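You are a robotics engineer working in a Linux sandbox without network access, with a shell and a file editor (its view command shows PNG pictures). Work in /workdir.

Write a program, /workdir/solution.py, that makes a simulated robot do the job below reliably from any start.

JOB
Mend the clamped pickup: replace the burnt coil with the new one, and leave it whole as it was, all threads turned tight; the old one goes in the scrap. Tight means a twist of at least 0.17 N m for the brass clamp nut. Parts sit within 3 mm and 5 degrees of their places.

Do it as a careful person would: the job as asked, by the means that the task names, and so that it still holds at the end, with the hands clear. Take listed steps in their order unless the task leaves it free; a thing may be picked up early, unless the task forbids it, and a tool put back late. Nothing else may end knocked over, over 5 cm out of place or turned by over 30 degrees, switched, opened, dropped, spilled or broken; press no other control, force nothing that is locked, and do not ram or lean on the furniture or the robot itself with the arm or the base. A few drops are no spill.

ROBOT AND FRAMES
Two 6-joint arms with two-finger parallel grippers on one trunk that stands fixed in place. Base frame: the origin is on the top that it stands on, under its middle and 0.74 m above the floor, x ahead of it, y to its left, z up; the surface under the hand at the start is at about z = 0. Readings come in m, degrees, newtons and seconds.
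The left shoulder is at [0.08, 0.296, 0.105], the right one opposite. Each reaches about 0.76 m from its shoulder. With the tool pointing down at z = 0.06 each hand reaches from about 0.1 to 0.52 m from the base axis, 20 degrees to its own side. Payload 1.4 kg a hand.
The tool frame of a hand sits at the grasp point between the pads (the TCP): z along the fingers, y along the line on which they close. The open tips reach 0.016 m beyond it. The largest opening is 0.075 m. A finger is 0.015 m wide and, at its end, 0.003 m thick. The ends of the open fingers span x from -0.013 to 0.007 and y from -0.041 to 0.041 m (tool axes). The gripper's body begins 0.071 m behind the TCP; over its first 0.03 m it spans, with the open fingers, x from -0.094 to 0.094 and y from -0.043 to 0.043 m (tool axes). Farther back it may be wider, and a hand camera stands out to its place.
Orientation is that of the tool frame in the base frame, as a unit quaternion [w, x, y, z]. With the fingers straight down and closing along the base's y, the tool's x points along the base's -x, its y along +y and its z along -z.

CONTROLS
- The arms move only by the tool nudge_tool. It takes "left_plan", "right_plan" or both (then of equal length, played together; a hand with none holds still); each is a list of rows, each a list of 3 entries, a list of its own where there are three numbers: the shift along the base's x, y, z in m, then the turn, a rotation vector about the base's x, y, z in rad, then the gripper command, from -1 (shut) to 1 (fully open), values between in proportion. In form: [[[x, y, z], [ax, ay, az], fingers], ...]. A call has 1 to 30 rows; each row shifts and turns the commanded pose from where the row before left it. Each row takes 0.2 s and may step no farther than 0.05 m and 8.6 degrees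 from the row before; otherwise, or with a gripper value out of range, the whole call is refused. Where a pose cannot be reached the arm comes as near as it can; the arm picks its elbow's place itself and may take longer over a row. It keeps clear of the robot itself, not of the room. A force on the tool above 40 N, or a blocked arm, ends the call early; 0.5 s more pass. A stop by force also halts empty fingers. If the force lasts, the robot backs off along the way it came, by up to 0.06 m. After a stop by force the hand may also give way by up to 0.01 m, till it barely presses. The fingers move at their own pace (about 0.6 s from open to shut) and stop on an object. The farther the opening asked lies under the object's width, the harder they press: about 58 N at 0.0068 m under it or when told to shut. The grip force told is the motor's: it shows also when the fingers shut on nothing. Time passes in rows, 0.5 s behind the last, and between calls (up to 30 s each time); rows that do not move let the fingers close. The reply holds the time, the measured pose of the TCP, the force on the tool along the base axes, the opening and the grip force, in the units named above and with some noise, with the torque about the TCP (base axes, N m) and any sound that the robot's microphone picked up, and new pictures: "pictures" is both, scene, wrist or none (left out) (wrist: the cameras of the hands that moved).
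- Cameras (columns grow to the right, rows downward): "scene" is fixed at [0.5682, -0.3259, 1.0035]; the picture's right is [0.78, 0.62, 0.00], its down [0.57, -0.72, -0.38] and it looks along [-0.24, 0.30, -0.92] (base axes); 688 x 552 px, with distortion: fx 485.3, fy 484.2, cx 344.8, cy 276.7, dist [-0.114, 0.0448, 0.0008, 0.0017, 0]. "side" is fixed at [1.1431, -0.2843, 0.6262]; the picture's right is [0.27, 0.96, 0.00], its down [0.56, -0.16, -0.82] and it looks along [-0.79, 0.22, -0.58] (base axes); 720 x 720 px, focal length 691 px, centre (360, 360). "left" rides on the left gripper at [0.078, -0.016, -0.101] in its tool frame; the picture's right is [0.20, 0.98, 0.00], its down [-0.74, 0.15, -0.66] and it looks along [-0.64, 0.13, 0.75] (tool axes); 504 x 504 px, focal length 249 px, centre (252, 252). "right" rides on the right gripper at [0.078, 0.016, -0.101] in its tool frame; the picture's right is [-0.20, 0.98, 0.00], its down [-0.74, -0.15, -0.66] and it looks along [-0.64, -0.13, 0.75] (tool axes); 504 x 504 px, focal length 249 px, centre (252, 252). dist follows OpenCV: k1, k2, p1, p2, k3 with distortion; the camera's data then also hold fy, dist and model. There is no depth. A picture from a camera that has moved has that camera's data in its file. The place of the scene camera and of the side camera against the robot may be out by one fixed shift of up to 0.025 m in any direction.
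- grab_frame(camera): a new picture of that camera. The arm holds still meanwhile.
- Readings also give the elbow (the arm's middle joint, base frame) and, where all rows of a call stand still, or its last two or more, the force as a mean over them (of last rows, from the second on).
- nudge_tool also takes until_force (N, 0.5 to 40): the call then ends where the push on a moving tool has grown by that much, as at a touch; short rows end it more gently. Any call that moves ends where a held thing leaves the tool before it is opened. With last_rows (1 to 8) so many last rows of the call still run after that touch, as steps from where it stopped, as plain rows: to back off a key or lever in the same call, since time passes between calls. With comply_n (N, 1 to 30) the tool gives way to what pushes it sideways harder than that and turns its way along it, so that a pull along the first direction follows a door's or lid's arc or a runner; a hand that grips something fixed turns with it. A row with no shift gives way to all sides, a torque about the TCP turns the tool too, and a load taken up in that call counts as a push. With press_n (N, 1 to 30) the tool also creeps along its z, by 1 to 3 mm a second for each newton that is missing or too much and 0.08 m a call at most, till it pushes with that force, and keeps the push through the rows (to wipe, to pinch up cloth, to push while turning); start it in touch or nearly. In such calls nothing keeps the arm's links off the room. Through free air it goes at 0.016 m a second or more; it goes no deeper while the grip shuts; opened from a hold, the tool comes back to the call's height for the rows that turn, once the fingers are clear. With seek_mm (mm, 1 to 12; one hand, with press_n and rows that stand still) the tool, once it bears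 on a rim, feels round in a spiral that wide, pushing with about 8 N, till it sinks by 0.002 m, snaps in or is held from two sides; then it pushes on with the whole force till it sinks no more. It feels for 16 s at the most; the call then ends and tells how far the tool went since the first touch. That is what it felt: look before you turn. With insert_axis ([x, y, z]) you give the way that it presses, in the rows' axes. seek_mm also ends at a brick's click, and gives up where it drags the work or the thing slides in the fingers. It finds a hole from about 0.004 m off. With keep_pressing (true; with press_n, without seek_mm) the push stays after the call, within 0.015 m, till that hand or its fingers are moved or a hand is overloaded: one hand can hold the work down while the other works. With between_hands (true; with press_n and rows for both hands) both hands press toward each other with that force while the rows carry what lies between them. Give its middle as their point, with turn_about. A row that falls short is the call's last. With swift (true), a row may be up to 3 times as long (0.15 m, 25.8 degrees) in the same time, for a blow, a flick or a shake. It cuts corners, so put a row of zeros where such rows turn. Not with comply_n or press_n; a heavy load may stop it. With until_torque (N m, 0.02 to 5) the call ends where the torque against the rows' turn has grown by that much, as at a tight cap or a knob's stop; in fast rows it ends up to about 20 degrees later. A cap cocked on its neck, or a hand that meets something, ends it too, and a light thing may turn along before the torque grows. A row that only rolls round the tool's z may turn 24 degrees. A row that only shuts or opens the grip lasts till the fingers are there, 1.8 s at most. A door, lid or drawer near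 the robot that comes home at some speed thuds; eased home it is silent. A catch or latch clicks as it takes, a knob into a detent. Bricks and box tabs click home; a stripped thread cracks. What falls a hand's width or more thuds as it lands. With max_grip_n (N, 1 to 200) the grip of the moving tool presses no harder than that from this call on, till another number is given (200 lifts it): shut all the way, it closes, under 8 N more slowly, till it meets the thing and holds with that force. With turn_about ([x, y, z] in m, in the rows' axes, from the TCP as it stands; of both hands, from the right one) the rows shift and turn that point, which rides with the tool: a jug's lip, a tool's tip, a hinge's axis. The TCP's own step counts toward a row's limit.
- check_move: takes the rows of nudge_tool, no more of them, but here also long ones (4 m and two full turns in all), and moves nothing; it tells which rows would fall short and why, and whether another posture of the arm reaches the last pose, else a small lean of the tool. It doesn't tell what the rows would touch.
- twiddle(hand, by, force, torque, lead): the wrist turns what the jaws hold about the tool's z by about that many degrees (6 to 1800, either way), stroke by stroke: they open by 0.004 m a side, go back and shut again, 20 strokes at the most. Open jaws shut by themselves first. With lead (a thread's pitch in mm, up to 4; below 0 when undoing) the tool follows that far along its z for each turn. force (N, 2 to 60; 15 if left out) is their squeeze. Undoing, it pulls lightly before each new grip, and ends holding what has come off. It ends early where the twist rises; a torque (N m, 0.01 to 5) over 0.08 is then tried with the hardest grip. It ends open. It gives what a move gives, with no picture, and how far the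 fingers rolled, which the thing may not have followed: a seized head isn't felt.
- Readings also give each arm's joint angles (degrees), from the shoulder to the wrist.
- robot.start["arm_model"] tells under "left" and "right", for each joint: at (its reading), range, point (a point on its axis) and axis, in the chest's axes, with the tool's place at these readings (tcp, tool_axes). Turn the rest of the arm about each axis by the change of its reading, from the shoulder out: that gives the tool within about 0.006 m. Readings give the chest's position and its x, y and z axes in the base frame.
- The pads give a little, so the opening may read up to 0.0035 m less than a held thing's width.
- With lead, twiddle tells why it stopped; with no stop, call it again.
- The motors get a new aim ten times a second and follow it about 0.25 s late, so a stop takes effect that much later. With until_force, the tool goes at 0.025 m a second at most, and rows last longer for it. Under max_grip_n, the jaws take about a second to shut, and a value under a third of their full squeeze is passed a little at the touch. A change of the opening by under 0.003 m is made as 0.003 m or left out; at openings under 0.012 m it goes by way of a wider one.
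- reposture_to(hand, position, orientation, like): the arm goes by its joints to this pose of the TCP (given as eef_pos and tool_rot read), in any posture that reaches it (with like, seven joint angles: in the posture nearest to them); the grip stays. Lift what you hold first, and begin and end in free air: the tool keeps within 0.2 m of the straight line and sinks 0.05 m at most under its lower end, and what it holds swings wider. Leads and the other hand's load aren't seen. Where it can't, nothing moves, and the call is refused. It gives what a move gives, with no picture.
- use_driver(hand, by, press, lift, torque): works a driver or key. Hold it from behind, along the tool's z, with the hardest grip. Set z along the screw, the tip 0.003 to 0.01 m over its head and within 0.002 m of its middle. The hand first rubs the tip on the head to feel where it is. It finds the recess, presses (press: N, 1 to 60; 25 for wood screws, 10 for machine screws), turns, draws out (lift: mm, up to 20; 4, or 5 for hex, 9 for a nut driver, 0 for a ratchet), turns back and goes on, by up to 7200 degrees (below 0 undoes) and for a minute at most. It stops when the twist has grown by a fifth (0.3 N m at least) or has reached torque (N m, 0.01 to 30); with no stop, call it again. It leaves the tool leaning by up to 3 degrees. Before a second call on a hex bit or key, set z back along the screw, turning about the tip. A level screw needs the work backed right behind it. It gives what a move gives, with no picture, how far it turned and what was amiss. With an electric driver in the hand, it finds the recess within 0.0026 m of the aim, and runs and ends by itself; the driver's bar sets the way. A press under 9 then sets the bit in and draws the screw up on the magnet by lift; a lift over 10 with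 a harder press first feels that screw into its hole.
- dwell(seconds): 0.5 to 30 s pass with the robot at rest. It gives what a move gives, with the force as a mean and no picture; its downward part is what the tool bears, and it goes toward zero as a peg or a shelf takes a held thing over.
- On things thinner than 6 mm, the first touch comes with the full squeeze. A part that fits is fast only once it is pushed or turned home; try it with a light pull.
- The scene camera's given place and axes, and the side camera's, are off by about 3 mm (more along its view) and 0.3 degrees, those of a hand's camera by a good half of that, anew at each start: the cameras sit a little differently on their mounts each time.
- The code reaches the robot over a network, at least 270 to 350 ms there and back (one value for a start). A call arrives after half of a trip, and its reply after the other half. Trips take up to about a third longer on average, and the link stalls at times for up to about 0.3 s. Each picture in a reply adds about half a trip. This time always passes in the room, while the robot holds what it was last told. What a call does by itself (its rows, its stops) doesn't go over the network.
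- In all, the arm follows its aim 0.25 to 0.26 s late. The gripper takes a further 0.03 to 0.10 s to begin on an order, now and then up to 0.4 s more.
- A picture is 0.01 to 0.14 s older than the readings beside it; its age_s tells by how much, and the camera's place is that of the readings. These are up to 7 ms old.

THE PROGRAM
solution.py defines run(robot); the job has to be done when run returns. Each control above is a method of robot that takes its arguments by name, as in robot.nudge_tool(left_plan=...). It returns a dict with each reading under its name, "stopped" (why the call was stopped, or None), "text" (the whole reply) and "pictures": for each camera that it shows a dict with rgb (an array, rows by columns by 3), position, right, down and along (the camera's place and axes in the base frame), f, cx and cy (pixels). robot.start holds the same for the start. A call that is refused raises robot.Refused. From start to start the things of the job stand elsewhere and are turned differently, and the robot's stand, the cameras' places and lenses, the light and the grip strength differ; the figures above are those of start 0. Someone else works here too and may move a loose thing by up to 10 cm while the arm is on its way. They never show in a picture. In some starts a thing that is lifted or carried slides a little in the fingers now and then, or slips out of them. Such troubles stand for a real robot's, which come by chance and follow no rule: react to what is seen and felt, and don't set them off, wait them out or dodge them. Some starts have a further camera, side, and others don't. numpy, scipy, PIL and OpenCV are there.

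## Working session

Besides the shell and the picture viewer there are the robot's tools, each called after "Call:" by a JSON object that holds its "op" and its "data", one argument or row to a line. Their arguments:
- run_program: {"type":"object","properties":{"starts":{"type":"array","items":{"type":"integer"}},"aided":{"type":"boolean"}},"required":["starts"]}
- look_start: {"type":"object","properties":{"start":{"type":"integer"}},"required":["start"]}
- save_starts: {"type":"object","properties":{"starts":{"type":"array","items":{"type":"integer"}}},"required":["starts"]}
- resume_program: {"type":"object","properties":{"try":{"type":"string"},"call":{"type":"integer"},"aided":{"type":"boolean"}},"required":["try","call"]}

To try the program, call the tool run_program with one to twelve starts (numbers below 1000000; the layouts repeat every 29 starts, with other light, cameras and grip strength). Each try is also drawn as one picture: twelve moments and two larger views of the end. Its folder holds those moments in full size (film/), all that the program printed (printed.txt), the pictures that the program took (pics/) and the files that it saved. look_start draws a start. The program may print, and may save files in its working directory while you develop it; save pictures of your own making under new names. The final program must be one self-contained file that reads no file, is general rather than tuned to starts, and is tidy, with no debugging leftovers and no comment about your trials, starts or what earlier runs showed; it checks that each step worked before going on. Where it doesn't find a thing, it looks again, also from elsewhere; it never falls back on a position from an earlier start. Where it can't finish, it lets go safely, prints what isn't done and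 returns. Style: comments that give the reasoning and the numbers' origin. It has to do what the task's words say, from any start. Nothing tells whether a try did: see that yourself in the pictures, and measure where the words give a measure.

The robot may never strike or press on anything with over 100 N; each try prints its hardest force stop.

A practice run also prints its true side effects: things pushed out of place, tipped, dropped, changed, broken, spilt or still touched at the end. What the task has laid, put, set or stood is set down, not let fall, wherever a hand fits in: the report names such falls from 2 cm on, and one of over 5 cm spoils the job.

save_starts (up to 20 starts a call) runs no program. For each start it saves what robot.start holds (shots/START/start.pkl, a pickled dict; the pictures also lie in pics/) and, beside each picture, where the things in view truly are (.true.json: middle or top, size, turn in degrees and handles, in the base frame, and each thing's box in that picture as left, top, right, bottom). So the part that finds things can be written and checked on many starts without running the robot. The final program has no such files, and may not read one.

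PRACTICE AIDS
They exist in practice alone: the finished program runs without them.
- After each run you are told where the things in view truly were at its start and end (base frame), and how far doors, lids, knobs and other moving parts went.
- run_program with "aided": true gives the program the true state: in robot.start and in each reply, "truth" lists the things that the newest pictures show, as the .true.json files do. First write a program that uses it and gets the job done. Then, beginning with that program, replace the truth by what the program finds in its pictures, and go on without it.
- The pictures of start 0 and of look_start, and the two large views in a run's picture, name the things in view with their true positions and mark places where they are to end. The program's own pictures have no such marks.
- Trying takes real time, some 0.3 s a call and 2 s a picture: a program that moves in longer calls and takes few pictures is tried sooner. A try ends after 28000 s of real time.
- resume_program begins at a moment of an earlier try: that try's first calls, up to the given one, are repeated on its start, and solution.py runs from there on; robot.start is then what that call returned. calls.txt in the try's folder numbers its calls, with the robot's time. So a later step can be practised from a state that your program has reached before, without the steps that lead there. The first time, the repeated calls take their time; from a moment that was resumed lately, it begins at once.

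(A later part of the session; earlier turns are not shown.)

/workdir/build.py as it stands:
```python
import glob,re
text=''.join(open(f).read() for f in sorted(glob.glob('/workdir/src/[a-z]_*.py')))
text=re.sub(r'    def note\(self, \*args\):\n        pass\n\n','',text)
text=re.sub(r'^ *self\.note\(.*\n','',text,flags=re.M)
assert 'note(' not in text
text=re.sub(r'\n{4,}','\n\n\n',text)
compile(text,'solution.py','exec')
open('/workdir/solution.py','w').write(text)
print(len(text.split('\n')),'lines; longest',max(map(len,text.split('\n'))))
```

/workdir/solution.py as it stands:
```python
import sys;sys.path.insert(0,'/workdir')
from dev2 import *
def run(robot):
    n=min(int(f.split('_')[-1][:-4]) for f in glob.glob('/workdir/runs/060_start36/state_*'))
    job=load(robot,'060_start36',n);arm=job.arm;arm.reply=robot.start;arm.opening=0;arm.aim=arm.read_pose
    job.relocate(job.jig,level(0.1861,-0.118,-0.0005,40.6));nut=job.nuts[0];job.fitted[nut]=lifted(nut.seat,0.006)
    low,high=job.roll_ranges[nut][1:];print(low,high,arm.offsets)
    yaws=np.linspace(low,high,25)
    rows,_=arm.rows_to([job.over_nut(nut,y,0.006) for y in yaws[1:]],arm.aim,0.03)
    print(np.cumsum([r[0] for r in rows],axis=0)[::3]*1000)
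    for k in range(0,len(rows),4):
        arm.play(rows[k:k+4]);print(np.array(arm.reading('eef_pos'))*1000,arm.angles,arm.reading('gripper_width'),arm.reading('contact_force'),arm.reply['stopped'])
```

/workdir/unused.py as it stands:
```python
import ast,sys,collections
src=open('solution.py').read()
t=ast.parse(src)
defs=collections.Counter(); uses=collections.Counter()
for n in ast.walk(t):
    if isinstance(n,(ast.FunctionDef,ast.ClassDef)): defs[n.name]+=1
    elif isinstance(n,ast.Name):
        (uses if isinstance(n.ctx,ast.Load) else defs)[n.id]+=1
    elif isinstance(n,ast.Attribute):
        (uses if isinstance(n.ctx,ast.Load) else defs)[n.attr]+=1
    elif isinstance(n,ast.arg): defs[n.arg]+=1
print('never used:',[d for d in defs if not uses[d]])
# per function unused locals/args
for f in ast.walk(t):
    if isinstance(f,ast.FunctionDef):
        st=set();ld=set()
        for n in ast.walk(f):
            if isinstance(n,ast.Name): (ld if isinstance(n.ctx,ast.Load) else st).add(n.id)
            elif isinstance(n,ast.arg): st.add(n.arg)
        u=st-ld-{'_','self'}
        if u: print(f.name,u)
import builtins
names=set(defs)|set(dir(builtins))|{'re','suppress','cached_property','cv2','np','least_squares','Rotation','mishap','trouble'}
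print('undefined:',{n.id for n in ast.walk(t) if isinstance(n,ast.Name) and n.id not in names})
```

```bash
cd /workdir && ls && wc -l src/*.py && python3 build.py && python3 unused.py; wc -l solution.py; awk 'length>120' solution.py | wc -l
```

```text
__pycache__
aims.py
awk.json
ba.py
build.py
cal.pkl
coil_seated.png
coilcheck.py
coilcheck2.py
col.py
dev.py
dev2.py
drops.json
ed.py
elbows.py
faces.pkl
fing.py
fing2.py
fing3.py
fing4.py
fit_near.py
geo.py
ik_near.py
iktest.py
kin0.py
lay.py
lay2.py
leaf24.py
lean233.py
lg.sh
lib.py
m1.png
m232.png
m241.png
m_leaf.png
m_nut204.png
m_tray203.png
m_tray203b.png
misses.py
mont.py
mtray.png
ortho.py
papertest.py
papertest.txt
papertest2.py
pics
porch.py
rep.py
rep241.png
rep241.py
rep241b.py
resume.json
room45.py
runs
seated.pkl
shots
show.py
sol_019.py
sol_029.py
sol_035.py
sol_042.py
sol_049.py
solution.py
src
src_015
src_018
src_029
start0
stub_awkward.py
stub_drops.py
stub_full.py
stub_inject.py
stub_lineup.py
stub_near.py
stub_paths.py
stub_phantom.py
stub_resume.py
stub_scrap.py
stub_text.py
t1.py
t10.py
t11.py
t12.py
t13.py
t14.py
t15.py
t16.py
t2.py
t3.py
t4.py
t5.py
t6.py
t7.py
t8.py
t9.py
tq.sh
tray_fit.py
tray_fit2.py
tray_plan.py
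traycases.pkl
traytest.py
traytest2.py
tv.py
unused.py
v
v1.png
   12 src/a_head.py
  204 src/b_geometry.py
  108 src/c_things.py
  204 src/d_vision.py
  291 src/e_arm.py
 1041 src/f_job.py
 1860 total
1847 lines; longest 137
never used: ['__init__', '_']
blue_paint {'light'}
brass {'light'}
red_plastic {'light'}
outline {'eye'}
hides {'margin', 'eye'}
undefined: set()
1846 solution.py
21
```

```bash
cd /workdir && cat src/f_job.py
```

```text
# ---------------------------------------------------------------- the job

TRAVEL = 0.105  # TCP height at which a held part clears the studs by 2 cm
GRIP = 40  # N for carrying and for running the nuts
TRIES = 10  # for each step
HOVER = 0.05  # the hand looks at a part from so far over its grip
PLAY = 0.022  # how much wider than a part the fingers open
PAD = np.array([-0.002, 0, TIP])  # middle of the pads' ends in the tool frame
CLEAR, SURE, LIKELY = 0.75, 0.6, 0.35  # shares of matching edges; glare can wash out half of them
TIGHT = 0.34  # N m as read: twice what is asked, as the wrist's friction adds up to 0.1
ELBOW_ROOM = 0.14  # the robot lets a gripper's body come about so near to the axis of an arm's base


def turned(pose, yaw):
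    return pose @ level(yaw=yaw)


def turned_like(pose, other):
    """The pose or its half turn, whichever points more nearly as the other does."""
    return turned(pose, 180 * (abs(wrapped(yaw_of(pose) - yaw_of(other))) > 90))


def levelled(pose):
    return level(*pose[:3, 3], yaw_of(pose))


def grip_pose(height, yaw=0.0, pitch=0.0, lean=0.0):
    """The tool's pose in a thing's frame, with the fingertips `height` over its underside."""
    axes = Rotation.from_euler("ZXY", [yaw, lean, pitch], degrees=True).as_matrix()
    return frame(UP * height, axes) @ DOWN @ frame(-PAD)


def nut_grip(nut, yaw=0.0):
    """The fingertips hold a nut 3.5 mm up its side, clear of the bar, and a little higher when slanted."""
    return grip_pose(0.0035 + 0.004 * np.sin(np.radians(nut.slant)), yaw, nut.slant)


def is_square(grip):
    """Whether a grip is nearly upright, with the pads flat on the thing's sides."""
    return tilt_of(grip) > 165 and abs(grip[2, 1]) < 0.05


class Job:
    def __init__(self, robot):
        self.robot = robot
        self.arms = [Arm(robot, "left"), Arm(robot, "right")]
        self.cameras = [camera for camera in ("scene", "side") if camera in robot.start["pictures"]]
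        self.arm = None  # the one that works at the jig
        self.jig, self.tray = Thing("jig", [JIG], not_bench), Thing("scrap tray", [TRAY], red_plastic)
        self.burnt = Thing("burnt coil", COILS, scorched, (0, 0, 0.025), 0.012)
        self.coil = Thing("new coil", COILS, orange, (0, 0, 0.025), 0.012)
        self.cover = Thing("cover", COVERS, cream, (0, 0, 0.025), 0.013)
        self.bar = Thing("clamp bar", BARS, blue_paint, (0, 0, 0.043), 0.023)
        self.nuts = [Thing("clamp nut", NUTS, brass, (x, 0, 0.053), 0.013) for x in (-STUD_X, STUD_X)]
        self.parts = [self.burnt, self.coil, self.cover, self.bar, *self.nuts]
        self.fitted = {part: part.seat for part in self.parts if part is not self.coil}  # poses on the jig
        self.scene_shift = np.zeros(3)
        self.bench_views = []
        self.turns = dict.fromkeys(self.nuts, 0.0)  # how far each nut has been counted off the bar
        self.roll_ranges = {}
        self.surveyed = False

    def other(self, arm):
        return self.arms[arm is self.arms[0]]

    def nearer_arm(self, thing):
        return min(self.arms, key=lambda arm: norm(arm.pivots[0, :2] - thing.pose[:2, 3]))

    # ------------------------------------------------------------ finding things

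    def fixed_view(self, camera):
        picture = self.robot.grab_frame(camera=camera)["pictures"][camera]
        view = View(picture, frame(self.scene_shift * (camera == "scene")) @ camera_pose(picture))
        view.earlier = View(self.robot.start["pictures"][camera], view.pose)
        return view

    def jig_shape(self, without=None):
        shape = list(JIG)
        if self.cover not in self.fitted:
            shape += MAGNETS + PINS
        for part, pose in self.fitted.items():
            if part is not without:
                shape += placed(part.shape, pose)
        return shape

    def spot(self, view, thing, low=(0, -0.6), high=(0.95, 0.6)):
        """The best place for a thing in a wide view and its merit, which is about 1.8 for a clear sight."""
        found = []
        for shape in reversed(thing.shapes if thing.astray else [thing.shape]):
            thing.lie(shape)
            for pose, merit in patches(view, thing, low, high, 5):
                if merit > 0.3 and self.is_possible(view, thing, pose) and not is_printed(view, thing, pose):
                    pose, match = locate(view, self.jig_shape() if thing is self.jig else shape, pose, spread(6, 1, 0.5, 4))
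                    if thing is self.jig:  # glare may leave nothing of it but the outline
                        match = (match + fit(view, JIG[:1], pose, pose, spread(2, 1, 0.5, 2), reaches=(2, 1.5))[1]) / 2
                    if thing.handled and view.earlier:  # what was there before is hardly a part that has been moved since
                        match -= 0.5 * edge_match(view.earlier, shape, pose)
                    found.append((pose, merit + match))
        return max(found, key=lambda pair: pair[1], default=(None, 0))

    def taken(self, view, pose, thing):
        """Whether what shows at this pose is another part of the same shape."""
        top = moved(pose, UP * thing.height)
        width = thing.width * view.focal[0] / norm(top - view.pose[:3, 3])
        return any(norm(view.pixels(moved(other.pose, UP * other.height)) - view.pixels(top)) < 0.7 * width
                   for other in self.parts if other is not thing and other.shapes is thing.shapes and other.pose is not None)

    def outlooks(self):
        """Views of the bench: the fixed cameras', then more with each arm swung to the middle."""
        yield from map(self.fixed_view, self.cameras)
        for arm in self.arms:
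            self.make_way(arm)
            inward = -45 * np.sign(arm.pivots[0, 1])
            for roll in (0, 70, -70):
                goal = level(*arm.pivots[0, :2], 0.16, inward) @ level(0.28, yaw=roll) @ DOWN
                if arm.is_clear(goal):
                    arm.travel(goal, TRAVEL)
                    yield arm.look()
                    if roll == 0:
                        yield from map(self.fixed_view, self.cameras)

    def find(self, thing):
        """Search the bench. A poorer sight counts only after every outlook has been tried."""
        best = (None, 0)
        for view in self.outlooks():
            best = max(best, self.spot(view, thing), key=lambda pair: pair[1])
            if best[1] > 1.5:
                break
        if best[1] < 1.15:
            thing.astray = thing in self.parts
            raise Mishap(f"the {thing.name} is nowhere to be seen")
        thing.pose = levelled(best[0])

    def is_possible(self, view, thing, pose):
        """Rule out fits that are seen edge on, as those match any line, or that lie in or on another thing."""
        eye = moved(inv(pose), view.pose[:3, 3])
        in_jig = thing is not self.jig and self.jig.pose is not None and self.jig.lies_under(pose, 0) and pose[2, 3] < 0.012
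        too_steep = tilt_of(pose) > (45 if thing.astray else 30)
        return eye[2] > 0.25 * norm(eye) and not (too_steep or in_jig or self.taken(view, pose, thing))

    def sighting(self, arm, view, thing, guess, doubt, without=None):
        """A thing's best pose near a guess, and how well it matches."""
        others = [block for part in (arm.held, without) if part for block in placed(part.shape, part.pose)]
        if thing is self.jig:
            pose, match = locate(view, self.jig_shape(without), guess, doubt, others)
        else:
            jig = placed(self.jig_shape(), self.jig.pose) if self.jig.pose is not None else []
            pose, match = locate(view, thing.shape, guess, doubt, others + jig)
            match += 0.25 * colour_match(view, thing, pose) - 0.05  # shadow takes away edges, but hardly the colour
            if thing.astray and jig and is_phantom(view, thing, pose, jig):
                match = 0
        return pose, match * self.is_possible(view, thing, pose)

    def see(self, arm, view, thing, near, without=None):
        """Place a thing in a hand picture; `near` says that it was seen from close by before."""
        if thing.astray:
            return self.see_fallen(arm, view, thing)
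        # One picture tells depth and tilt poorly, so a calibrated arm is trusted for them.
        last = levelled(thing.pose) if tilt_of(thing.pose) < 7 else thing.pose
        height, tilt = (2, 0.6) if arm.calibrated else (3, 3)
        if arm.calibrated and thing is self.jig:
            last[2, 3], height, tilt = 0, 0.6, 0.25
        pose, match = self.sighting(arm, view, thing, last, spread(2.5, height, tilt, 1.5), without)
        stayed = match > (LIKELY if near else (LIKELY + SURE) / 2) and norm(pose[:3, 3] - last[:3, 3]) < 0.006
        if match < (SURE if stayed else CLEAR):
            floor = last[2, 3] * (last[2, 3] > 0.015 and thing in self.parts)
            guesses = [guess for guess, merit in patches(view, thing, last[:2, 3] - 0.2, last[:2, 3] + 0.2, 3, floor)
                       if merit > 0.4 and self.is_possible(view, thing, guess)]
            doubt = {self.jig: spread(12, height if arm.calibrated else 6, tilt, 5),
                     self.tray: spread(15, 12, 3, 5)}.get(thing, spread(12, 5, 8, 0.1 if thing.round else 5))
            for guess in [last] + guesses:
                if match < SURE or (match < CLEAR and norm(guess[:3, 3] - pose[:3, 3]) < 0.05):
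                    other, better = self.sighting(arm, view, thing, turned_like(guess, last), doubt, without)
                    if better > max(match + 0.1, SURE):
                        pose, match, stayed = other, better, False
        if thing is self.tray:  # its floor's edges look like its rim from farther off, so try it nearer
            sight = (view.pose - pose)[:3, 3] / norm((view.pose - pose)[:3, 3])
            nearer = [self.sighting(arm, view, thing, frame(gap * sight) @ levelled(pose), spread(6, 4, 3, 2)) for gap in (0.012, 0.024)]
            pose, match = max([(pose, match), *nearer], key=lambda pair: pair[1])
        self.note("see", thing, view, pose, match)
        if match < SURE and not stayed:
            return False
        self.relocate(thing, levelled(pose) if thing is self.tray else pose)
        return True

    def see_fallen(self, arm, view, part):
        """Place a part that may lie any way up, on the bench or on the jig, flat or leaning."""
        last, found = part.pose, [(0, part.shape, part.pose)]
        for floors in ((), (0.003, 0.022, 0.04, 0.055)):
            for shape in part.shapes:
                part.lie(shape)
                guesses = [] if floors else [last]
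                for floor in floors:
                    guesses += [turned_like(guess, last) for guess, merit
                                in patches(view, part, last[:2, 3] - 0.2, last[:2, 3] + 0.2, 5, floor)
                                if merit > 0.25 and self.is_possible(view, part, guess)
                                and (floor < BOARD_TOP or self.jig.lies_under(guess, 0.02))][:2]
                for guess in guesses:
                    doubt = spread(6, 5, 8, 0.1 if part.round else 5) * [1, 1, 1, 2.5 if floors else 1, 1, 1]
                    pose, match = self.sighting(arm, view, part, guess, doubt)
                    found.append((match - tilt_of(pose) / 400, shape, pose))  # lying flat is likelier
            match, shape, pose = max(found, key=lambda entry: entry[0])
            if match > 0.9:
                break
        part.lie(shape)
        self.note("see", part, view, pose, match)
        if match > SURE:
            part.pose = pose
            if part in self.nuts and part.upright:
                self.check_stud(part)
        return match > SURE

    def check_stud(self, nut):
        """A nut that has fallen onto its stud may have caught the thread, so it counts as started and is not pulled."""
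        x, y, z = moved(inv(self.jig.pose @ nut.seat), nut.pose[:3, 3])
        if np.hypot(x, y) < 0.004 and abs(z - THREAD_LENGTH) < 0.0045:
            self.fitted[nut], self.turns[nut] = lifted(nut.seat, THREAD_LENGTH), THREAD_LENGTH / PITCH
            nut.astray, nut.leads = False, 0

    def relocate(self, thing, pose):
        thing.pose = pose
        if thing is self.jig:
            for part, place in self.fitted.items():
                part.pose = pose @ place

    def see_jig(self, view, without=None):
        if not self.see(self.arm, view, self.jig, True, without):
            self.jig.pose = None
            raise Mishap("the jig is not where it was")
        if self.bar in self.fitted:  # the nuts drag the bar about, so the jig's own edges tell best where its studs are
            others = [Placed(part.shape[0], part.pose) for part in (*self.fitted, self.arm.held) if part]
            standing = level(*self.jig.pose[:2, 3], 0, yaw_of(self.jig.pose))
            pose, match = fit(view, JIG, self.jig.pose, standing, spread(2.5, 0.6, 0.25, 1.5), others)
            if match > SURE:
                self.relocate(self.jig, pose)

    def see_held(self, arm, view):
        """The pads fix a held thing sideways; along them it may have slid or tipped.

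        Edges behind it can draw a fit aside, so only a clearly better one replaces the last.
        """
        thing = arm.held
        pose = last = arm.pose @ arm.grasp
        match = max(edge_match(view, thing.shape, last), LIKELY - 0.1)
        doubt = np.r_[0.003, 0.001, 0.003, np.radians([1.5, 3 if thing.round else 5, 1.5])]
        for widening in (1, np.array([3, 1, 2, 1, 3, 1])):
            other, better = locate(view, thing.shape, last, doubt * widening)
            if better > match + 0.1:
                pose, match = other, better
            if match > SURE:
                break
        self.note("held", thing, view, pose, match)
        thing.pose, arm.grasp = pose, inv(arm.pose) @ pose

    def see_fitted(self, view, part):
        """Measure how a part sits on the jig; returns its pose in the jig's frame, or None if it is not there."""
        self.see_jig(view, without=part)
        others = placed(self.jig_shape(without=part)[len(JIG):], self.jig.pose)
        doubt = spread(0.4, 2.5, 0.4, 0.1) if part.round else spread(1.5, 2.5, 1.5, 1.5)
        pose, match = locate(view, part.shape, part.pose, doubt, others)
        self.note("fitted", part, view, pose, match)
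        if match < LIKELY:
            return None
        place = inv(self.jig.pose) @ pose
        # A nut is free only along its stud; the other parts lie flat and have some play sideways.
        self.fitted[part] = (level(*part.seat[:2, 3], np.clip(place[2, 3] - part.seat[2, 3], 0, THREAD_LENGTH) + part.seat[2, 3])
                             if part.round else level(*place[:2, 3], part.seat[2, 3], yaw_of(place)))
        return place

    def note(self, *args):
        pass

    # ------------------------------------------------------------ choosing poses and places

    def headroom(self, points, without):
        """Height of points over the bench and over all that lies on it."""
< truncated lines 277-726 >
...ill it is about a turn short of the bar; pressed at one end alone, the bar would tip."""
        turns, jams = self.turns, 0
        low, high = self.straddle(nut, 1)
        for _ in range(100):
            self.see_fitted(self.arm.look(), nut)
            # The thread may catch late, and then the picture knows better than the count.
            turns[nut] = max(turns[nut], self.rise_of(nut) / PITCH - 1)
            self.note("say", "rise", self.rise_of(nut) * 1000, turns[nut])
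            if turns[nut] < 1.1:
                return
            end = max(low, high - 360 * (turns[nut] - 1))
            self.grip_nut(nut, high, GRIP)
            if self.sweep(nut, high, end, PITCH, bound=True, until_torque=0.2):
                end, jams = self.heading(low), jams + 1
                if turns[nut] < 2.5:
                    turns[nut] = 1
            turns[nut] -= (high - end) / 360
            self.arm.open(nut.width + PLAY)
            if self.sweep(nut, end, high):
                raise Mishap("the hand was stopped over the nut")
            if jams > 4:
                break
        self.take_off(nut)  # a nut that binds is started afresh, not forced
        raise Mishap("the nut does not run down its thread")

    def heading(self, low):
        return low + (yaw_of(self.arm.pose @ DOWN) - low + 45) % 360 - 45

    def draw_up(self, nut):
        """Give a nut up to a third of a turn; returns whether it got tight."""
        low, high = self.straddle(nut, 1)
        low = max(low, high - 112)
        self.note("say", "rise", self.rise_of(nut) * 1000)
        self.grip_nut(nut, high, FULL_GRIP)
        tight = False
        # The robot's stop on torque lets go of the twist, so the rest is wound up step by step and read.
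        if self.sweep(nut, high, low, PITCH, 4, bound=True, until_torque=0.15):
            for yaw in np.arange(self.heading(low), low, -3):
                self.sweep(nut, yaw, yaw - 3, bound=True)
                tight = self.arm.reading("wrist_torque")[2] > TIGHT - 0.05 and self.twist() > TIGHT
                if tight:
                    break
        self.arm.open(nut.width + PLAY)
        self.arm.move(lifted(self.arm.pose, 0.025))
        return tight

    def tighten(self):
        """Draw the nuts up in turn, till one after the other has been found tight."""
        found_tight = 0
        for visit in range(50):
            found_tight = found_tight + 1 if self.draw_up(self.nuts[visit % 2]) else 0
            if found_tight == 3:
                break
        if found_tight < 3 or max(map(self.rise_of, self.nuts)) > 4 * PITCH:
            raise Mishap("the nuts are not tight on the bar")

    def twist(self):
        """The torque against a right-hand turn, as the mean of a few noisy readings."""
        torques = []
        for _ in range(3):
            self.arm.play([self.arm.row()])
            torques.append(self.arm.reading("wrist_torque")[2])
        return np.mean(torques)

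    def take_off(self, part):
        if part not in self.fitted:  # it was dropped, and has only to be out of the way
            if part.pose is None:
                self.find(part)
            if not self.jig.lies_under(part.pose, 0.02):
                return
            self.fetch(self.arm, part)
        elif part.round:
            self.unscrew(part)
            self.lift(self.arm)
        else:
            self.take(self.arm, part)
        self.park(self.arm, self.arm)

    def line_up(self, part, seat, height, within):
        """Hold the part `height` over its seat, judged by pictures that show both it and the jig."""
        arm = self.arm
        for _ in range(6):
            arm.settle(self.jig.pose @ lifted(seat, height) @ inv(arm.grasp), within / 2)
            error = self.misplacement(part, seat)
            if np.hypot(*error[:2]) + abs(error[5]) * (part.length - part.width) / 2 < within:
                break

    def misplacement(self, part, seat):
        view = self.arm.look()
        self.see_held(self.arm, view)
        self.see_jig(view)
        self.note("error", untwist(inv(self.jig.pose @ seat) @ part.pose))
        return untwist(inv(self.jig.pose @ seat) @ part.pose)

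    def bring_over(self, part):
        """Carry the held part over its place on the jig, and return that place."""
        arm = self.arm
        yaws = range(0, 360, 15) if part.round else (0, 180)
        seats = [turned(lifted(part.seat, THREAD_LENGTH * part.round), yaw) for yaw in yaws]
        for _ in range(4):
            goals = [self.jig.pose @ lifted(seat, STUD_TOP + 0.012 - seat[2, 3]) @ inv(arm.grasp) for seat in seats]
            if part.round:  # with the jig lying across the picture, all of it shows
                low, high = self.roll_range(part)
                costs = [abs((inv(self.jig.pose) @ goal)[0, 0]) + 2 * ((yaw_of(goal @ DOWN) - low) % 360 > high - low)
                         for goal in goals]
            else:
                costs = np.multiply(yaws, part is not self.coil)
            index = self.choose(arm, goals, costs)
            if index is None:
                raise Mishap(f"the {part.name} cannot be held over the jig")
            arm.travel(goals[index], TRAVEL)
            if norm(self.misplacement(part, seats[index])[:2]) < 0.01:
                return seats[index]
        raise Mishap("the jig does not hold still in the pictures")

    def slip_on(self, part, seat):
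        """Lower the held part onto its seat. After a miss, aim a little to each side in turn."""
        arm = self.arm
        entry = part.entry - THREAD_LENGTH * part.round
        aims = 0.0008 * np.array([(0, 0)] * 3 + [(1, 0), (-1, 0), (0, 1), (0, -1), (2, 0), (-2, 0), (0, 2), (0, -2)])
        error = np.zeros(2)
        for misses, aim in enumerate(aims):
            self.line_up(part, seat @ level(*error + aim), entry + 0.0045, 0.001 if part is self.cover else 0.0006)
            height = (inv(self.jig.pose @ seat) @ part.pose)[2, 3]
            self.touch_down(arm, lifted(arm.pose, -height), entry, 6 + 0.4 * misses)
            height = self.misplacement(part, seat)[2]
            if height < 0.003:
                return
            # Pictures err mostly along the line of sight. A part that has missed stands at a known height, which tells how far.
            if abs(height - entry) < 0.0025:
                sight = moved(inv(part.pose) @ arm.pose, arm.mount[:3, 3])
                error = sight[:2] / sight[2] * (height - entry)
            arm.move(lifted(arm.pose, entry + 0.0045 - height), stride=0.005)
        raise Mishap(f"the {part.name} does not go on")

    def sits(self, part):
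        """Whether a picture shows the part on its seat; a nut may be anywhere on its thread."""
        place = self.see_fitted(self.arm.look(), part)
        if place is None:
            return False
        x, y, z = place[:3, 3] - part.seat[:3, 3]
        askew = 0 if part.round else max(abs(wrapped(yaw_of(place), 180)), tilt_of(place))
        return np.hypot(x, y) < 0.0027 and z < 0.0027 + THREAD_LENGTH * part.round and askew < 4

    def put_on(self, part):
        if part not in self.fitted:
            self.fetch(self.arm, part)
            seat = self.bring_over(part)
            self.slip_on(part, seat)
            self.let_go(self.arm, 0.02)
            self.fitted[part] = seat
            if part.round:
                self.turns[part] = THREAD_LENGTH / PITCH
            if not self.sits(part):
                self.lose(part)
                raise Mishap(f"the {part.name} does not sit right")
        if part.round:
            self.run_down(part)

    # ------------------------------------------------------------ the scrap tray

    def into_tray(self, arm, tray):
        """The tool pose that holds the burnt coil lowest in a tray at that pose.

        A far tray is reached only with the hand slanted outward, over the near rim.
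        """
        away = tray[:2, 3] - arm.pivots[0, :2]
        bearing = np.degrees(np.arctan2(away[1], away[0])) - yaw_of(tray)
        hand, inside = hand_points(self.burnt.width + PLAY), TRAY[0].size / 2 - 0.003
        shifts = grid(steps(0.05, 0.006), steps(0.03, 0.006), 0).reshape(-1, 1, 3)
        goals, costs = [], []
        for slant, roll in grid(np.arange(0, 81, 10), steps(120, 15)).reshape(-1, 2):
            tool = frame(axes=Rotation.from_euler("ZYZ", [bearing, -slant, roll], degrees=True).as_matrix()) @ DOWN
            tool = frame(-(tool @ arm.grasp)[:3, 3]) @ tool
            coil, points = moved(tool @ arm.grasp, self.burnt.corners()) + shifts, moved(tool, hand) + shifts
            spare = (inside - abs(coil[..., :2])).min(axis=(1, 2))
            beneath = np.where((inside - abs(points[..., :2])).min(axis=2) > 0.008, TRAY_FLOOR, TRAY_RIM + 0.003)
            heights = np.maximum(TRAY_FLOOR - coil[..., 2].min(), (beneath - points[..., 2]).max(axis=1))
            for index in np.flatnonzero(spare > 0.003):
                goals.append(tray @ frame(shifts[index, 0] + UP * heights[index]) @ tool)
                costs.append(heights[index] / 0.01 + slant / 40 + 0.015 / spare[index])
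        index = self.choose(arm, goals, np.array(costs))
        if index is None:
            self.tray.pose = None
            raise Mishap("the scrap tray is out of reach")
        return goals[index]

    def scrap(self):
        """Lay the burnt coil in the tray, and see that it is there."""
        coil, tray = self.burnt, self.tray
        if tray.pose is None:
            self.find(tray)
        if coil.pose is None:
            self.find(coil)
        if tray.lies_under(coil.pose, -coil.width / 2):
            return
        arm = self.nearer_arm(tray)
        self.fetch(arm, coil)
        for look in range(5):
            # The fixed cameras may put the tray beyond reach, so the first look is from 4 cm nearer.
            away = np.r_[tray.pose[:2, 3] - arm.pivots[0, :2], 0]
            before = tray.pose if look else frame(-0.04 * away / norm(away)) @ tray.pose
            goal = self.into_tray(arm, before)
            arm.travel(*arm.drawn_in([lifted(goal, 0.04 if look else 0.07)]), TRAVEL)
            view = arm.look()
            self.see_held(arm, view)
            if not self.see(arm, view, tray, near=look > 0):
                tray.pose = None
                raise Mishap("the scrap tray is not where it was")
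            if look and norm(tray.pose[:3, 3] - before[:3, 3]) < 0.008:
                break
        goal = tray.pose @ inv(before) @ goal
        above, goal = arm.drawn_in([lifted(goal, 0.025), goal])
        arm.settle(above, 0.002)
        self.touch_down(arm, goal, force=9)  # friction shows more in a long arm
        self.let_go(arm, 0.07)
        view = arm.look()
        self.see(arm, view, tray, near=True)
        floor = moved(tray.pose, grid(steps(0.066, 0.003), steps(0.046, 0.003), 0.012).reshape(-1, 3))
        area = np.nansum(view.share(scorched, floor)) * 0.003 ** 2
        self.note("say", "area", area / (coil.length * coil.width))
        if area < 0.3 * coil.length * coil.width:
            coil.pose = None
            raise Mishap("the burnt coil is not in the scrap tray")

    # ------------------------------------------------------------ the whole job

    def clear_hands(self):
        """Let go of what is not being carried, and rise straight up."""
        for arm in self.arms:
            if not arm.held and arm.opening == 0:
                arm.open(max(arm.reading("gripper_width"), NUT[0].size[0]) + PLAY)
            pose = arm.pose
            if pose[2, 3] < TRAVEL - 0.01:
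                arm.move(*arm.drawn_in([lifted(pose, TRAVEL - pose[2, 3])]), stride=0.01)

    def trace(self, part):
        """Look on and around the jig for a part that went astray. Even on its seat it counts as loose."""
        for roll in (0, -90, 90):  # the fingers hide a part of each picture
            view = self.overlook(roll)
            self.see_jig(view)
            part.pose = self.jig.pose @ lifted(part.seat, THREAD_LENGTH * (part in self.nuts))
            if self.see_fallen(self.arm, view, part):
                return
            part.pose = None

    def search(self, part):
        """Look afresh for a part that went astray.

        Either search can be fooled, and the same way each time, so they take turns at going first.
        """
        part.pose = None
        if part.leads % 2:
            with suppress(Mishap):
                self.find(part)
        if part.pose is None:
            self.trace(part)

    def recover(self):
        """After a mishap: get the hands free and empty, and make sure of the jig and of what was dropped."""
        self.clear_hands()
        self.roll_ranges.clear()
        if self.jig.pose is None:
            self.surveyed = False
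            self.find(self.jig)
        for arm in self.arms:
            if arm.held:
                self.park(arm, arm)
        self.survey()
        for part in self.parts:
            if part.astray and (part.pose is None or part.leads):
                self.search(part)

    def attempt(self, step, *parts):
        for earlier in range(TRIES):
            try:
                if earlier:
                    self.recover()
                return step(*parts)
            except (Mishap, self.robot.Refused) as mishap:
                self.note("say", "MISHAP", mishap)
                if earlier == TRIES - 1:
                    raise
                print(f"Trying again: {mishap}.")

    def steps(self):
        return [("finding the jig", self.survey),
                *((f"taking off the {part.name}", self.take_off, part) for part in (*self.nuts, self.bar, self.cover, self.burnt)),
                *((f"fitting the {part.name}", self.put_on, part) for part in (self.coil, self.cover, self.bar, *self.nuts)),
                ("tightening the nuts", self.tighten), ("scrapping the burnt coil", self.scrap)]

    def withdraw(self):
        """Empty the hands gently and take them back to where they started."""
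        for arm in self.arms:
            with suppress(Mishap, self.robot.Refused):
                self.clear_hands()
                if arm.held:
                    self.park(arm, arm)
            with suppress(Mishap, self.robot.Refused):
                if arm.held:  # there is no better place for it than straight below
                    self.touch_down(arm, lifted(arm.pose, -(arm.pose @ arm.grasp)[2, 3]))
                    self.let_go(arm)
                arm.go_home(TRAVEL + 0.02)


def run(robot):
    job = Job(robot)
    steps = job.steps()
    try:
        while steps:
            job.attempt(*steps[0][1:])
            steps.pop(0)
        print("The pickup is mended, and the burnt coil is in the scrap.")
    except Exception as trouble:  # whatever it was, the hands must not stay where they are
        print(f"Stopped: {trouble}. Not done: {', '.join(step[0] for step in steps)}.")
    job.withdraw()
```

```bash
cd /workdir && sed -n 277,520p src/f_job.py
```

```text
        blocks = placed(self.jig_shape(without), self.jig.pose) if self.jig.pose is not None else []
        for thing in (self.tray, *self.parts):
            if thing.pose is not None and thing is not without and thing not in self.fitted:
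                blocks += placed(thing.shape[:1], thing.pose)
        bench = min(0, without.pose[2, 3])  # the arm's errors can make it seem a little lower
        return np.min([points[..., 2] - bench] + [block.headroom(points) for block in blocks], axis=0)

    def elbow_room(self, points):
        """How far the points are from the arms' bases and from the mast, which is 3 cm slimmer."""
        return np.min([norm(points[..., :2], axis=-1) + 0.03,
                       *(norm(points[..., :2] - arm.pivots[0, :2], axis=-1) for arm in self.arms)], axis=0)

    def choose(self, arm, goals, costs, check=True, onward=(), hover=0.0):
        """Index of the cheapest tool pose that the arm can come down on and go `onward` from, or None.

        A wrist rolled far round, an arm stretched far out and a gripper close to the robot add to the cost.
        """
        def like(blocked):
            """Poses within 3 cm and 25 degrees of a blocked one are likely to be blocked too."""
            return ((norm(goals[:, :2, 3] - blocked[:2, 3], axis=1) < 0.03)
                    & (norm(rotation_vector(inv(blocked) @ goals), axis=1) < 0.44))

        goals = np.array(goals)
        angles, reached = arm.solve(goals)
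        costs = costs + (angles[:, 5] / 120) ** 4 + (np.maximum(0, 45 - angles[:, 2]) / 8) ** 2
        costs += 100 * np.maximum(0, ELBOW_ROOM - self.elbow_room(goals[:, :3, 3] - 0.06 * goals[:, :3, 2]))
        costs += 3 * sum(map(like, arm.snags))
        costs[~reached] = np.inf
        for _ in range(50):
            index = costs.argmin()
            if costs[index] == np.inf:
                break
            above = arm.drawn_in([lifted(goals[index], max(hover, TRAVEL - goals[index][2, 3]))])
            poses = [*above, goals[index], *(goals[index] @ step for step in onward)]
            if arm.solve(above, 0)[1].all() and (not check or arm.is_clear(*poses)):
                return index
            costs += 3 * like(goals[index])
            costs[index] = np.inf
        return None

    def best_grip(self, arm, thing, check=True):
        """The tool's pose in the thing's frame for taking it, or None; far things need a slanted hand."""
        gaps = [0.003 if thing in self.fitted else 0.002] * (not thing.sideways) + [0.4 * thing.height] * thing.astray
        options = grid(gaps, np.arange(0, 360, 30 if thing.round else 180), steps(40, 10), steps(12, 6)).reshape(-1, 4)
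        grips = [grip_pose(gap + 0.01 * np.sin(np.radians(abs(pitch))) + 0.025 * np.sin(np.radians(abs(lean))), yaw, pitch, lean)
                 for gap, yaw, pitch, lean in options]
        goals = [thing.pose @ grip for grip in grips]
        points = hand_points(thing.width + PLAY)
        room = self.headroom(np.array([moved(goal, points[points[:, 2] < 0.01]) for goal in goals]), thing).min(axis=1)
        costs = abs(options - [0, 0, min(thing.slant, 10), 0]) @ [100, 0, 1 / 20, 1 / 4] + 500 * np.maximum(0, 0.006 - room)
        if thing.grip is not None:  # the grip it came off with puts it back the same way round
            costs = costs + np.array([norm(rotation_vector(inv(thing.grip) @ grip)) for grip in grips]) / 3
        index = self.choose(arm, goals, costs, check=check, hover=HOVER)
        return None if index is None else grips[index]

    def free_places(self, thing, near, yaw, beyond=0.0):
        """Level poses on bare mat or bare board with room for the fingers, nearest first.

        Those with so much more room `beyond` both ends of the thing come before all others.
        """
        cell = 0.005
        points = grid(np.arange(0, 0.65, cell), np.arange(-0.6, 0.6, cell), 0)[:, :, 0]
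        fresh = self.fixed_view("scene")
        views = self.bench_views + [fresh]
        votes = [np.nansum([view.share(colour, points + UP * height) for view in views], axis=0)
                 for colour, height in ((mat, 0), (board, BOARD_TOP))]
        surfaces = [(votes[0] > 0) & (votes[1] == 0), (votes[1] > 0) & (votes[0] == 0)]
        # What is neither and wider than any thing of the job may be tall: the leaflet, an arm's base.
        wide = cv2.getStructuringElement(cv2.MORPH_ELLIPSE, (23, 23))
        tall = cv2.morphologyEx(np.uint8(votes[0] + votes[1] == 0), cv2.MORPH_OPEN, wide)
        away = cv2.distanceTransform(1 - tall, cv2.DIST_L2, 5) * cell > 0.1
        away &= (points[..., 0] > ELBOW_ROOM) & (self.elbow_room(points) > ELBOW_ROOM + 0.01)
        used = np.zeros(points.shape[:2], bool)
        for colour in (orange, red_plastic):
            used |= cv2.erode(np.uint8(fresh.share(colour, points + UP * 0.015) == 1), np.ones((3, 3))) > 0
        for other in (self.jig, self.tray, *self.parts):
            if other is not thing and other.pose is not None:
                margin = 0.02 if other is self.jig else 0.008
                local = abs(moved(inv(other.pose), points))
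                used |= (local[..., 0] < other.length / 2 + margin) & (local[..., 1] < other.width / 2 + margin)
        # A part that lies well away from the robot is still within reach after it has rolled or been shifted.
        remoteness = norm(points[..., :2] - near, axis=2) + 4 * np.maximum(0, ELBOW_ROOM + 0.085 - self.elbow_room(points))
        places, width = [], max(thing.width, thing.height)
        for surface, height in zip(surfaces, (0, BOARD_TOP)):
            solid = cv2.morphologyEx(np.uint8(surface), cv2.MORPH_CLOSE, np.ones((2, 2)))
            room = cv2.distanceTransform(solid * ~used, cv2.DIST_L2, 5) * cell
            for turn in steps(0 if thing.round else 90, 22.5):
                heading = level(yaw=yaw + turn)[:2, 0]
                fits, roomy = (np.min([np.roll(room, np.rint(along * heading / cell).astype(int), axis=(0, 1))
                                       for along in np.linspace(-reach, reach, 9)], axis=0) > width / 2 + 0.015
                               for reach in (thing.length - width) / 2 + np.array([0, beyond]))
                fits &= away & (room > width / 2 + 0.022)
                costs = remoteness + abs(turn) / 2000 - roomy
                for (x, y, _), cost in zip(points[::3, ::3][fits[::3, ::3]], costs[::3, ::3][fits[::3, ::3]]):
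                    places.append((cost, x, y, height, yaw + turn))
        self.note("map", surfaces, away, used)
        return [level(*place[1:]) for place in sorted(places)]

    # ------------------------------------------------------------ taking and setting down

    def make_way(self, arm):
        """Send the other arm back to where it stood at the start, which is known to be clear."""
        other = self.other(arm)
        if other.held:
            self.park(other, other)
        other.go_home(TRAVEL + 0.02)

    def lose(self, part):
        self.fitted.pop(part, None)
        part.pose, part.astray = None, True

    def clasp(self, arm, thing):
        """Shut the fingers on a thing, with looks on the way down."""
        self.make_way(arm)
        on_jig, near, drags = thing in self.fitted, False, 0
        for _ in range(15):
            grip = self.best_grip(arm, thing)
            if grip is None:
                raise Mishap(f"the {arm.side} hand cannot get at the {thing.name}")
            thing.grip, goal = grip, thing.pose @ grip
            arm.opening = thing.width + PLAY
            near = near and norm(rotation_vector(inv(arm.pose) @ goal)) < 0.6
            room = self.headroom(moved(goal, hand_points(arm.opening)), thing).min()
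            if near and room < -0.003 and thing.astray and arm.calibrated and drags < 3:
                self.drag_clear(arm, thing)
                near, drags = False, drags + 1
            elif near:
                arm.settle(lifted(goal, max(thing.height, -room) + 0.006), 0.002)
            else:
                arm.travel(*arm.drawn_in([lifted(goal, HOVER - min(room, 0))]), TRAVEL)
            view, before, shape = arm.look(), thing.pose, thing.shape
            if on_jig:
                self.see_jig(view)
            elif not self.see(arm, view, thing, near):
                thing.pose = None
                raise Mishap(f"the {thing.name} is not where it was")
            elif thing in self.fitted:
                raise Mishap("the nut has fallen onto its thread")
            change = untwist(inv(before) @ thing.pose)
            if near and norm(change[:3]) < 0.006 and thing.shape is shape:
                break
            near = norm(change[:3]) < 0.035 and abs(change[5]) < 0.3 and thing.shape is shape
        else:
            raise Mishap(f"the {thing.name} does not hold still in the pictures")
        arm.settle(thing.pose @ grip, 0.0012)
        if thing.astray and not self.jig.lies_under(thing.pose, 0.02):  # its height is less sure, so feel for the bench
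            arm.move(lifted(arm.pose, -0.009), stride=0.003, until_force=4)
            arm.move(lifted(arm.pose, 0.002))
        if abs(arm.shut(GRIP) + 0.001 - thing.width) > 0.004:
            arm.snags.append(arm.pose)
            self.lose(thing)
            raise Mishap(f"the fingers missed the {thing.name}")

    def drag_clear(self, arm, part):
        """Press the shut fingertips on a part that lies against another thing, and draw it to where there is room."""
        needed = moved(levelled(part.pose), grid(steps(part.length / 2, 0.004), steps(part.width / 2 + 0.02, 0.004), 0.002))
        shift = max((0.03 * level(yaw=yaw)[:3, 0] for yaw in range(0, 360, 15)),
                    key=lambda shift: np.mean(self.headroom(np.array([needed + shift / 2, needed + shift]), part) > 0))
        touch = frame(moved(part.pose, UP * part.height)) @ grip_pose(0, yaw_of(arm.pose @ DOWN))
        arm.opening = 0.0
        arm.move(lifted(touch, 0.03))
        arm.settle(lifted(touch, 0.005), 0.002)
        rows, _ = arm.rows_to([frame(shift) @ arm.pose], arm.read_pose, 0.003)
        arm.play([arm.row()] * 6 + rows, press_n=4)
        arm.move(lifted(arm.pose, 0.05))
        arm.open(part.width + PLAY)
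        part.pose = frame(shift) @ part.pose

    def take(self, arm, thing):
        self.clasp(arm, thing)
        arm.held, arm.grasp = thing, inv(thing.grip)
        thing.astray, thing.leads = False, 0
        self.lift(arm)

    def lift(self, arm):
        """Draw the held thing straight up, slowly for as long as it is on the pins or studs."""
        thing, start = arm.held, arm.pose
        place, thing.handled = self.fitted.pop(thing, None), True
        stuck = arm.move(lifted(start, thing.entry + 0.004), stride=0.005, bound=True)
        view = arm.look()
        self.see_held(arm, view)
        if place is not None:
            standing = self.jig.pose
            if stuck or not self.see(arm, view, self.jig, near=True) or tilt_of(self.jig.pose) > 2:
                arm.move(start, stride=0.005)  # the jig may have come along: set it back
                arm.open(thing.width + PLAY)
                self.jig.pose, self.fitted[thing] = standing, place
                raise Mishap(f"the {thing.name} did not come off")

    def touch_down(self, arm, goal, snag=0.0, force=6):
        """Lower the tool onto `goal`, or till it bears there or `snag` over it.

        The joints' friction can feign a touch, so a stop anywhere else is passed with more force.
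        """
        for more in (0, 3, 6):
            stopped = arm.move(lifted(goal, -0.003), stride=0.003, until_force=force + more)
            left = arm.pose[2, 3] - goal[2, 3]
            if not stopped or left < 0.003 or abs(left - snag) < 0.002:
                break

    def let_go(self, arm, rise=0.04):
        thing = arm.held
        thing.pose = arm.pose @ arm.grasp
        arm.open(thing.width + PLAY)
        back = arm.pose @ level(z=-rise / 2)
        arm.move(back, lifted(back, rise / 2), stride=0.015, bound=True)

    def pick_place(self, arm, taker, tools):
        """A free place close by for the held thing, or None; if it can be, the `taker` reaches it with an upright hand.

        The arm has to have room for the tool poses, which are given in the place's frame.
        """
        thing, shoulder = arm.held, taker.pivots[0, :2]
        away = (arm.pose @ arm.grasp)[:2, 3] - shoulder
        near = shoulder + away * min(1, EASY_REACH / norm(away))
        places = self.free_places(thing, near, yaw_of(thing.pose), 0.1 * (len(tools) > 1))[:1800]
        if thing.round:
            places = [turned(place, yaw) for place in places[:300] for yaw in (0, -60, 60)]
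        index = None
        if places:
            places, points = np.array(places), hand_points(thing.width + PLAY)
            handy = [taker.solve(places @ grip_pose(0.002, yaw), 12)[1] for yaw in (0, 180)]
            costs = np.arange(len(places)) / 100 + 100 * ~(handy[0] | handy[1])
            for goals in (places @ tool for tool in tools):
                room = self.headroom(np.array([moved(goal, points[points[:, 2] < -0.02]) for goal in goals]), thing).min(axis=1)
                costs += np.where(arm.solve(goals)[1], 50 * (room < 0.004), np.inf)
            index = self.choose(arm, places @ tools[0], costs, onward=[inv(tools[0]) @ tool for tool in tools[1:]])
        return None if index is None else places[index]

    def park(self, arm, taker, later=()):
        """Set the held thing down, where the hand has room for the `later` poses too.

        One that is held on its side is leaned well past its balance, so that it comes to lie flat.
        """
        thing = arm.held
        for way in (1, -1, 0) if thing.sideways else (0,):
            lie = frame((0, way * thing.height / 2, 0), rotation([way * np.radians(50), 0, 0])) @ level(y=way * thing.width / 2)
            place = self.pick_place(arm, taker, [lie @ inv(arm.grasp), *later])
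            if place is not None:
                break
        else:
            raise Mishap(f"there is no room for the {thing.name}")
        arm.travel(lifted(place, 0.025) @ lie @ inv(arm.grasp), TRAVEL)
        self.see_held(arm, arm.look())
```

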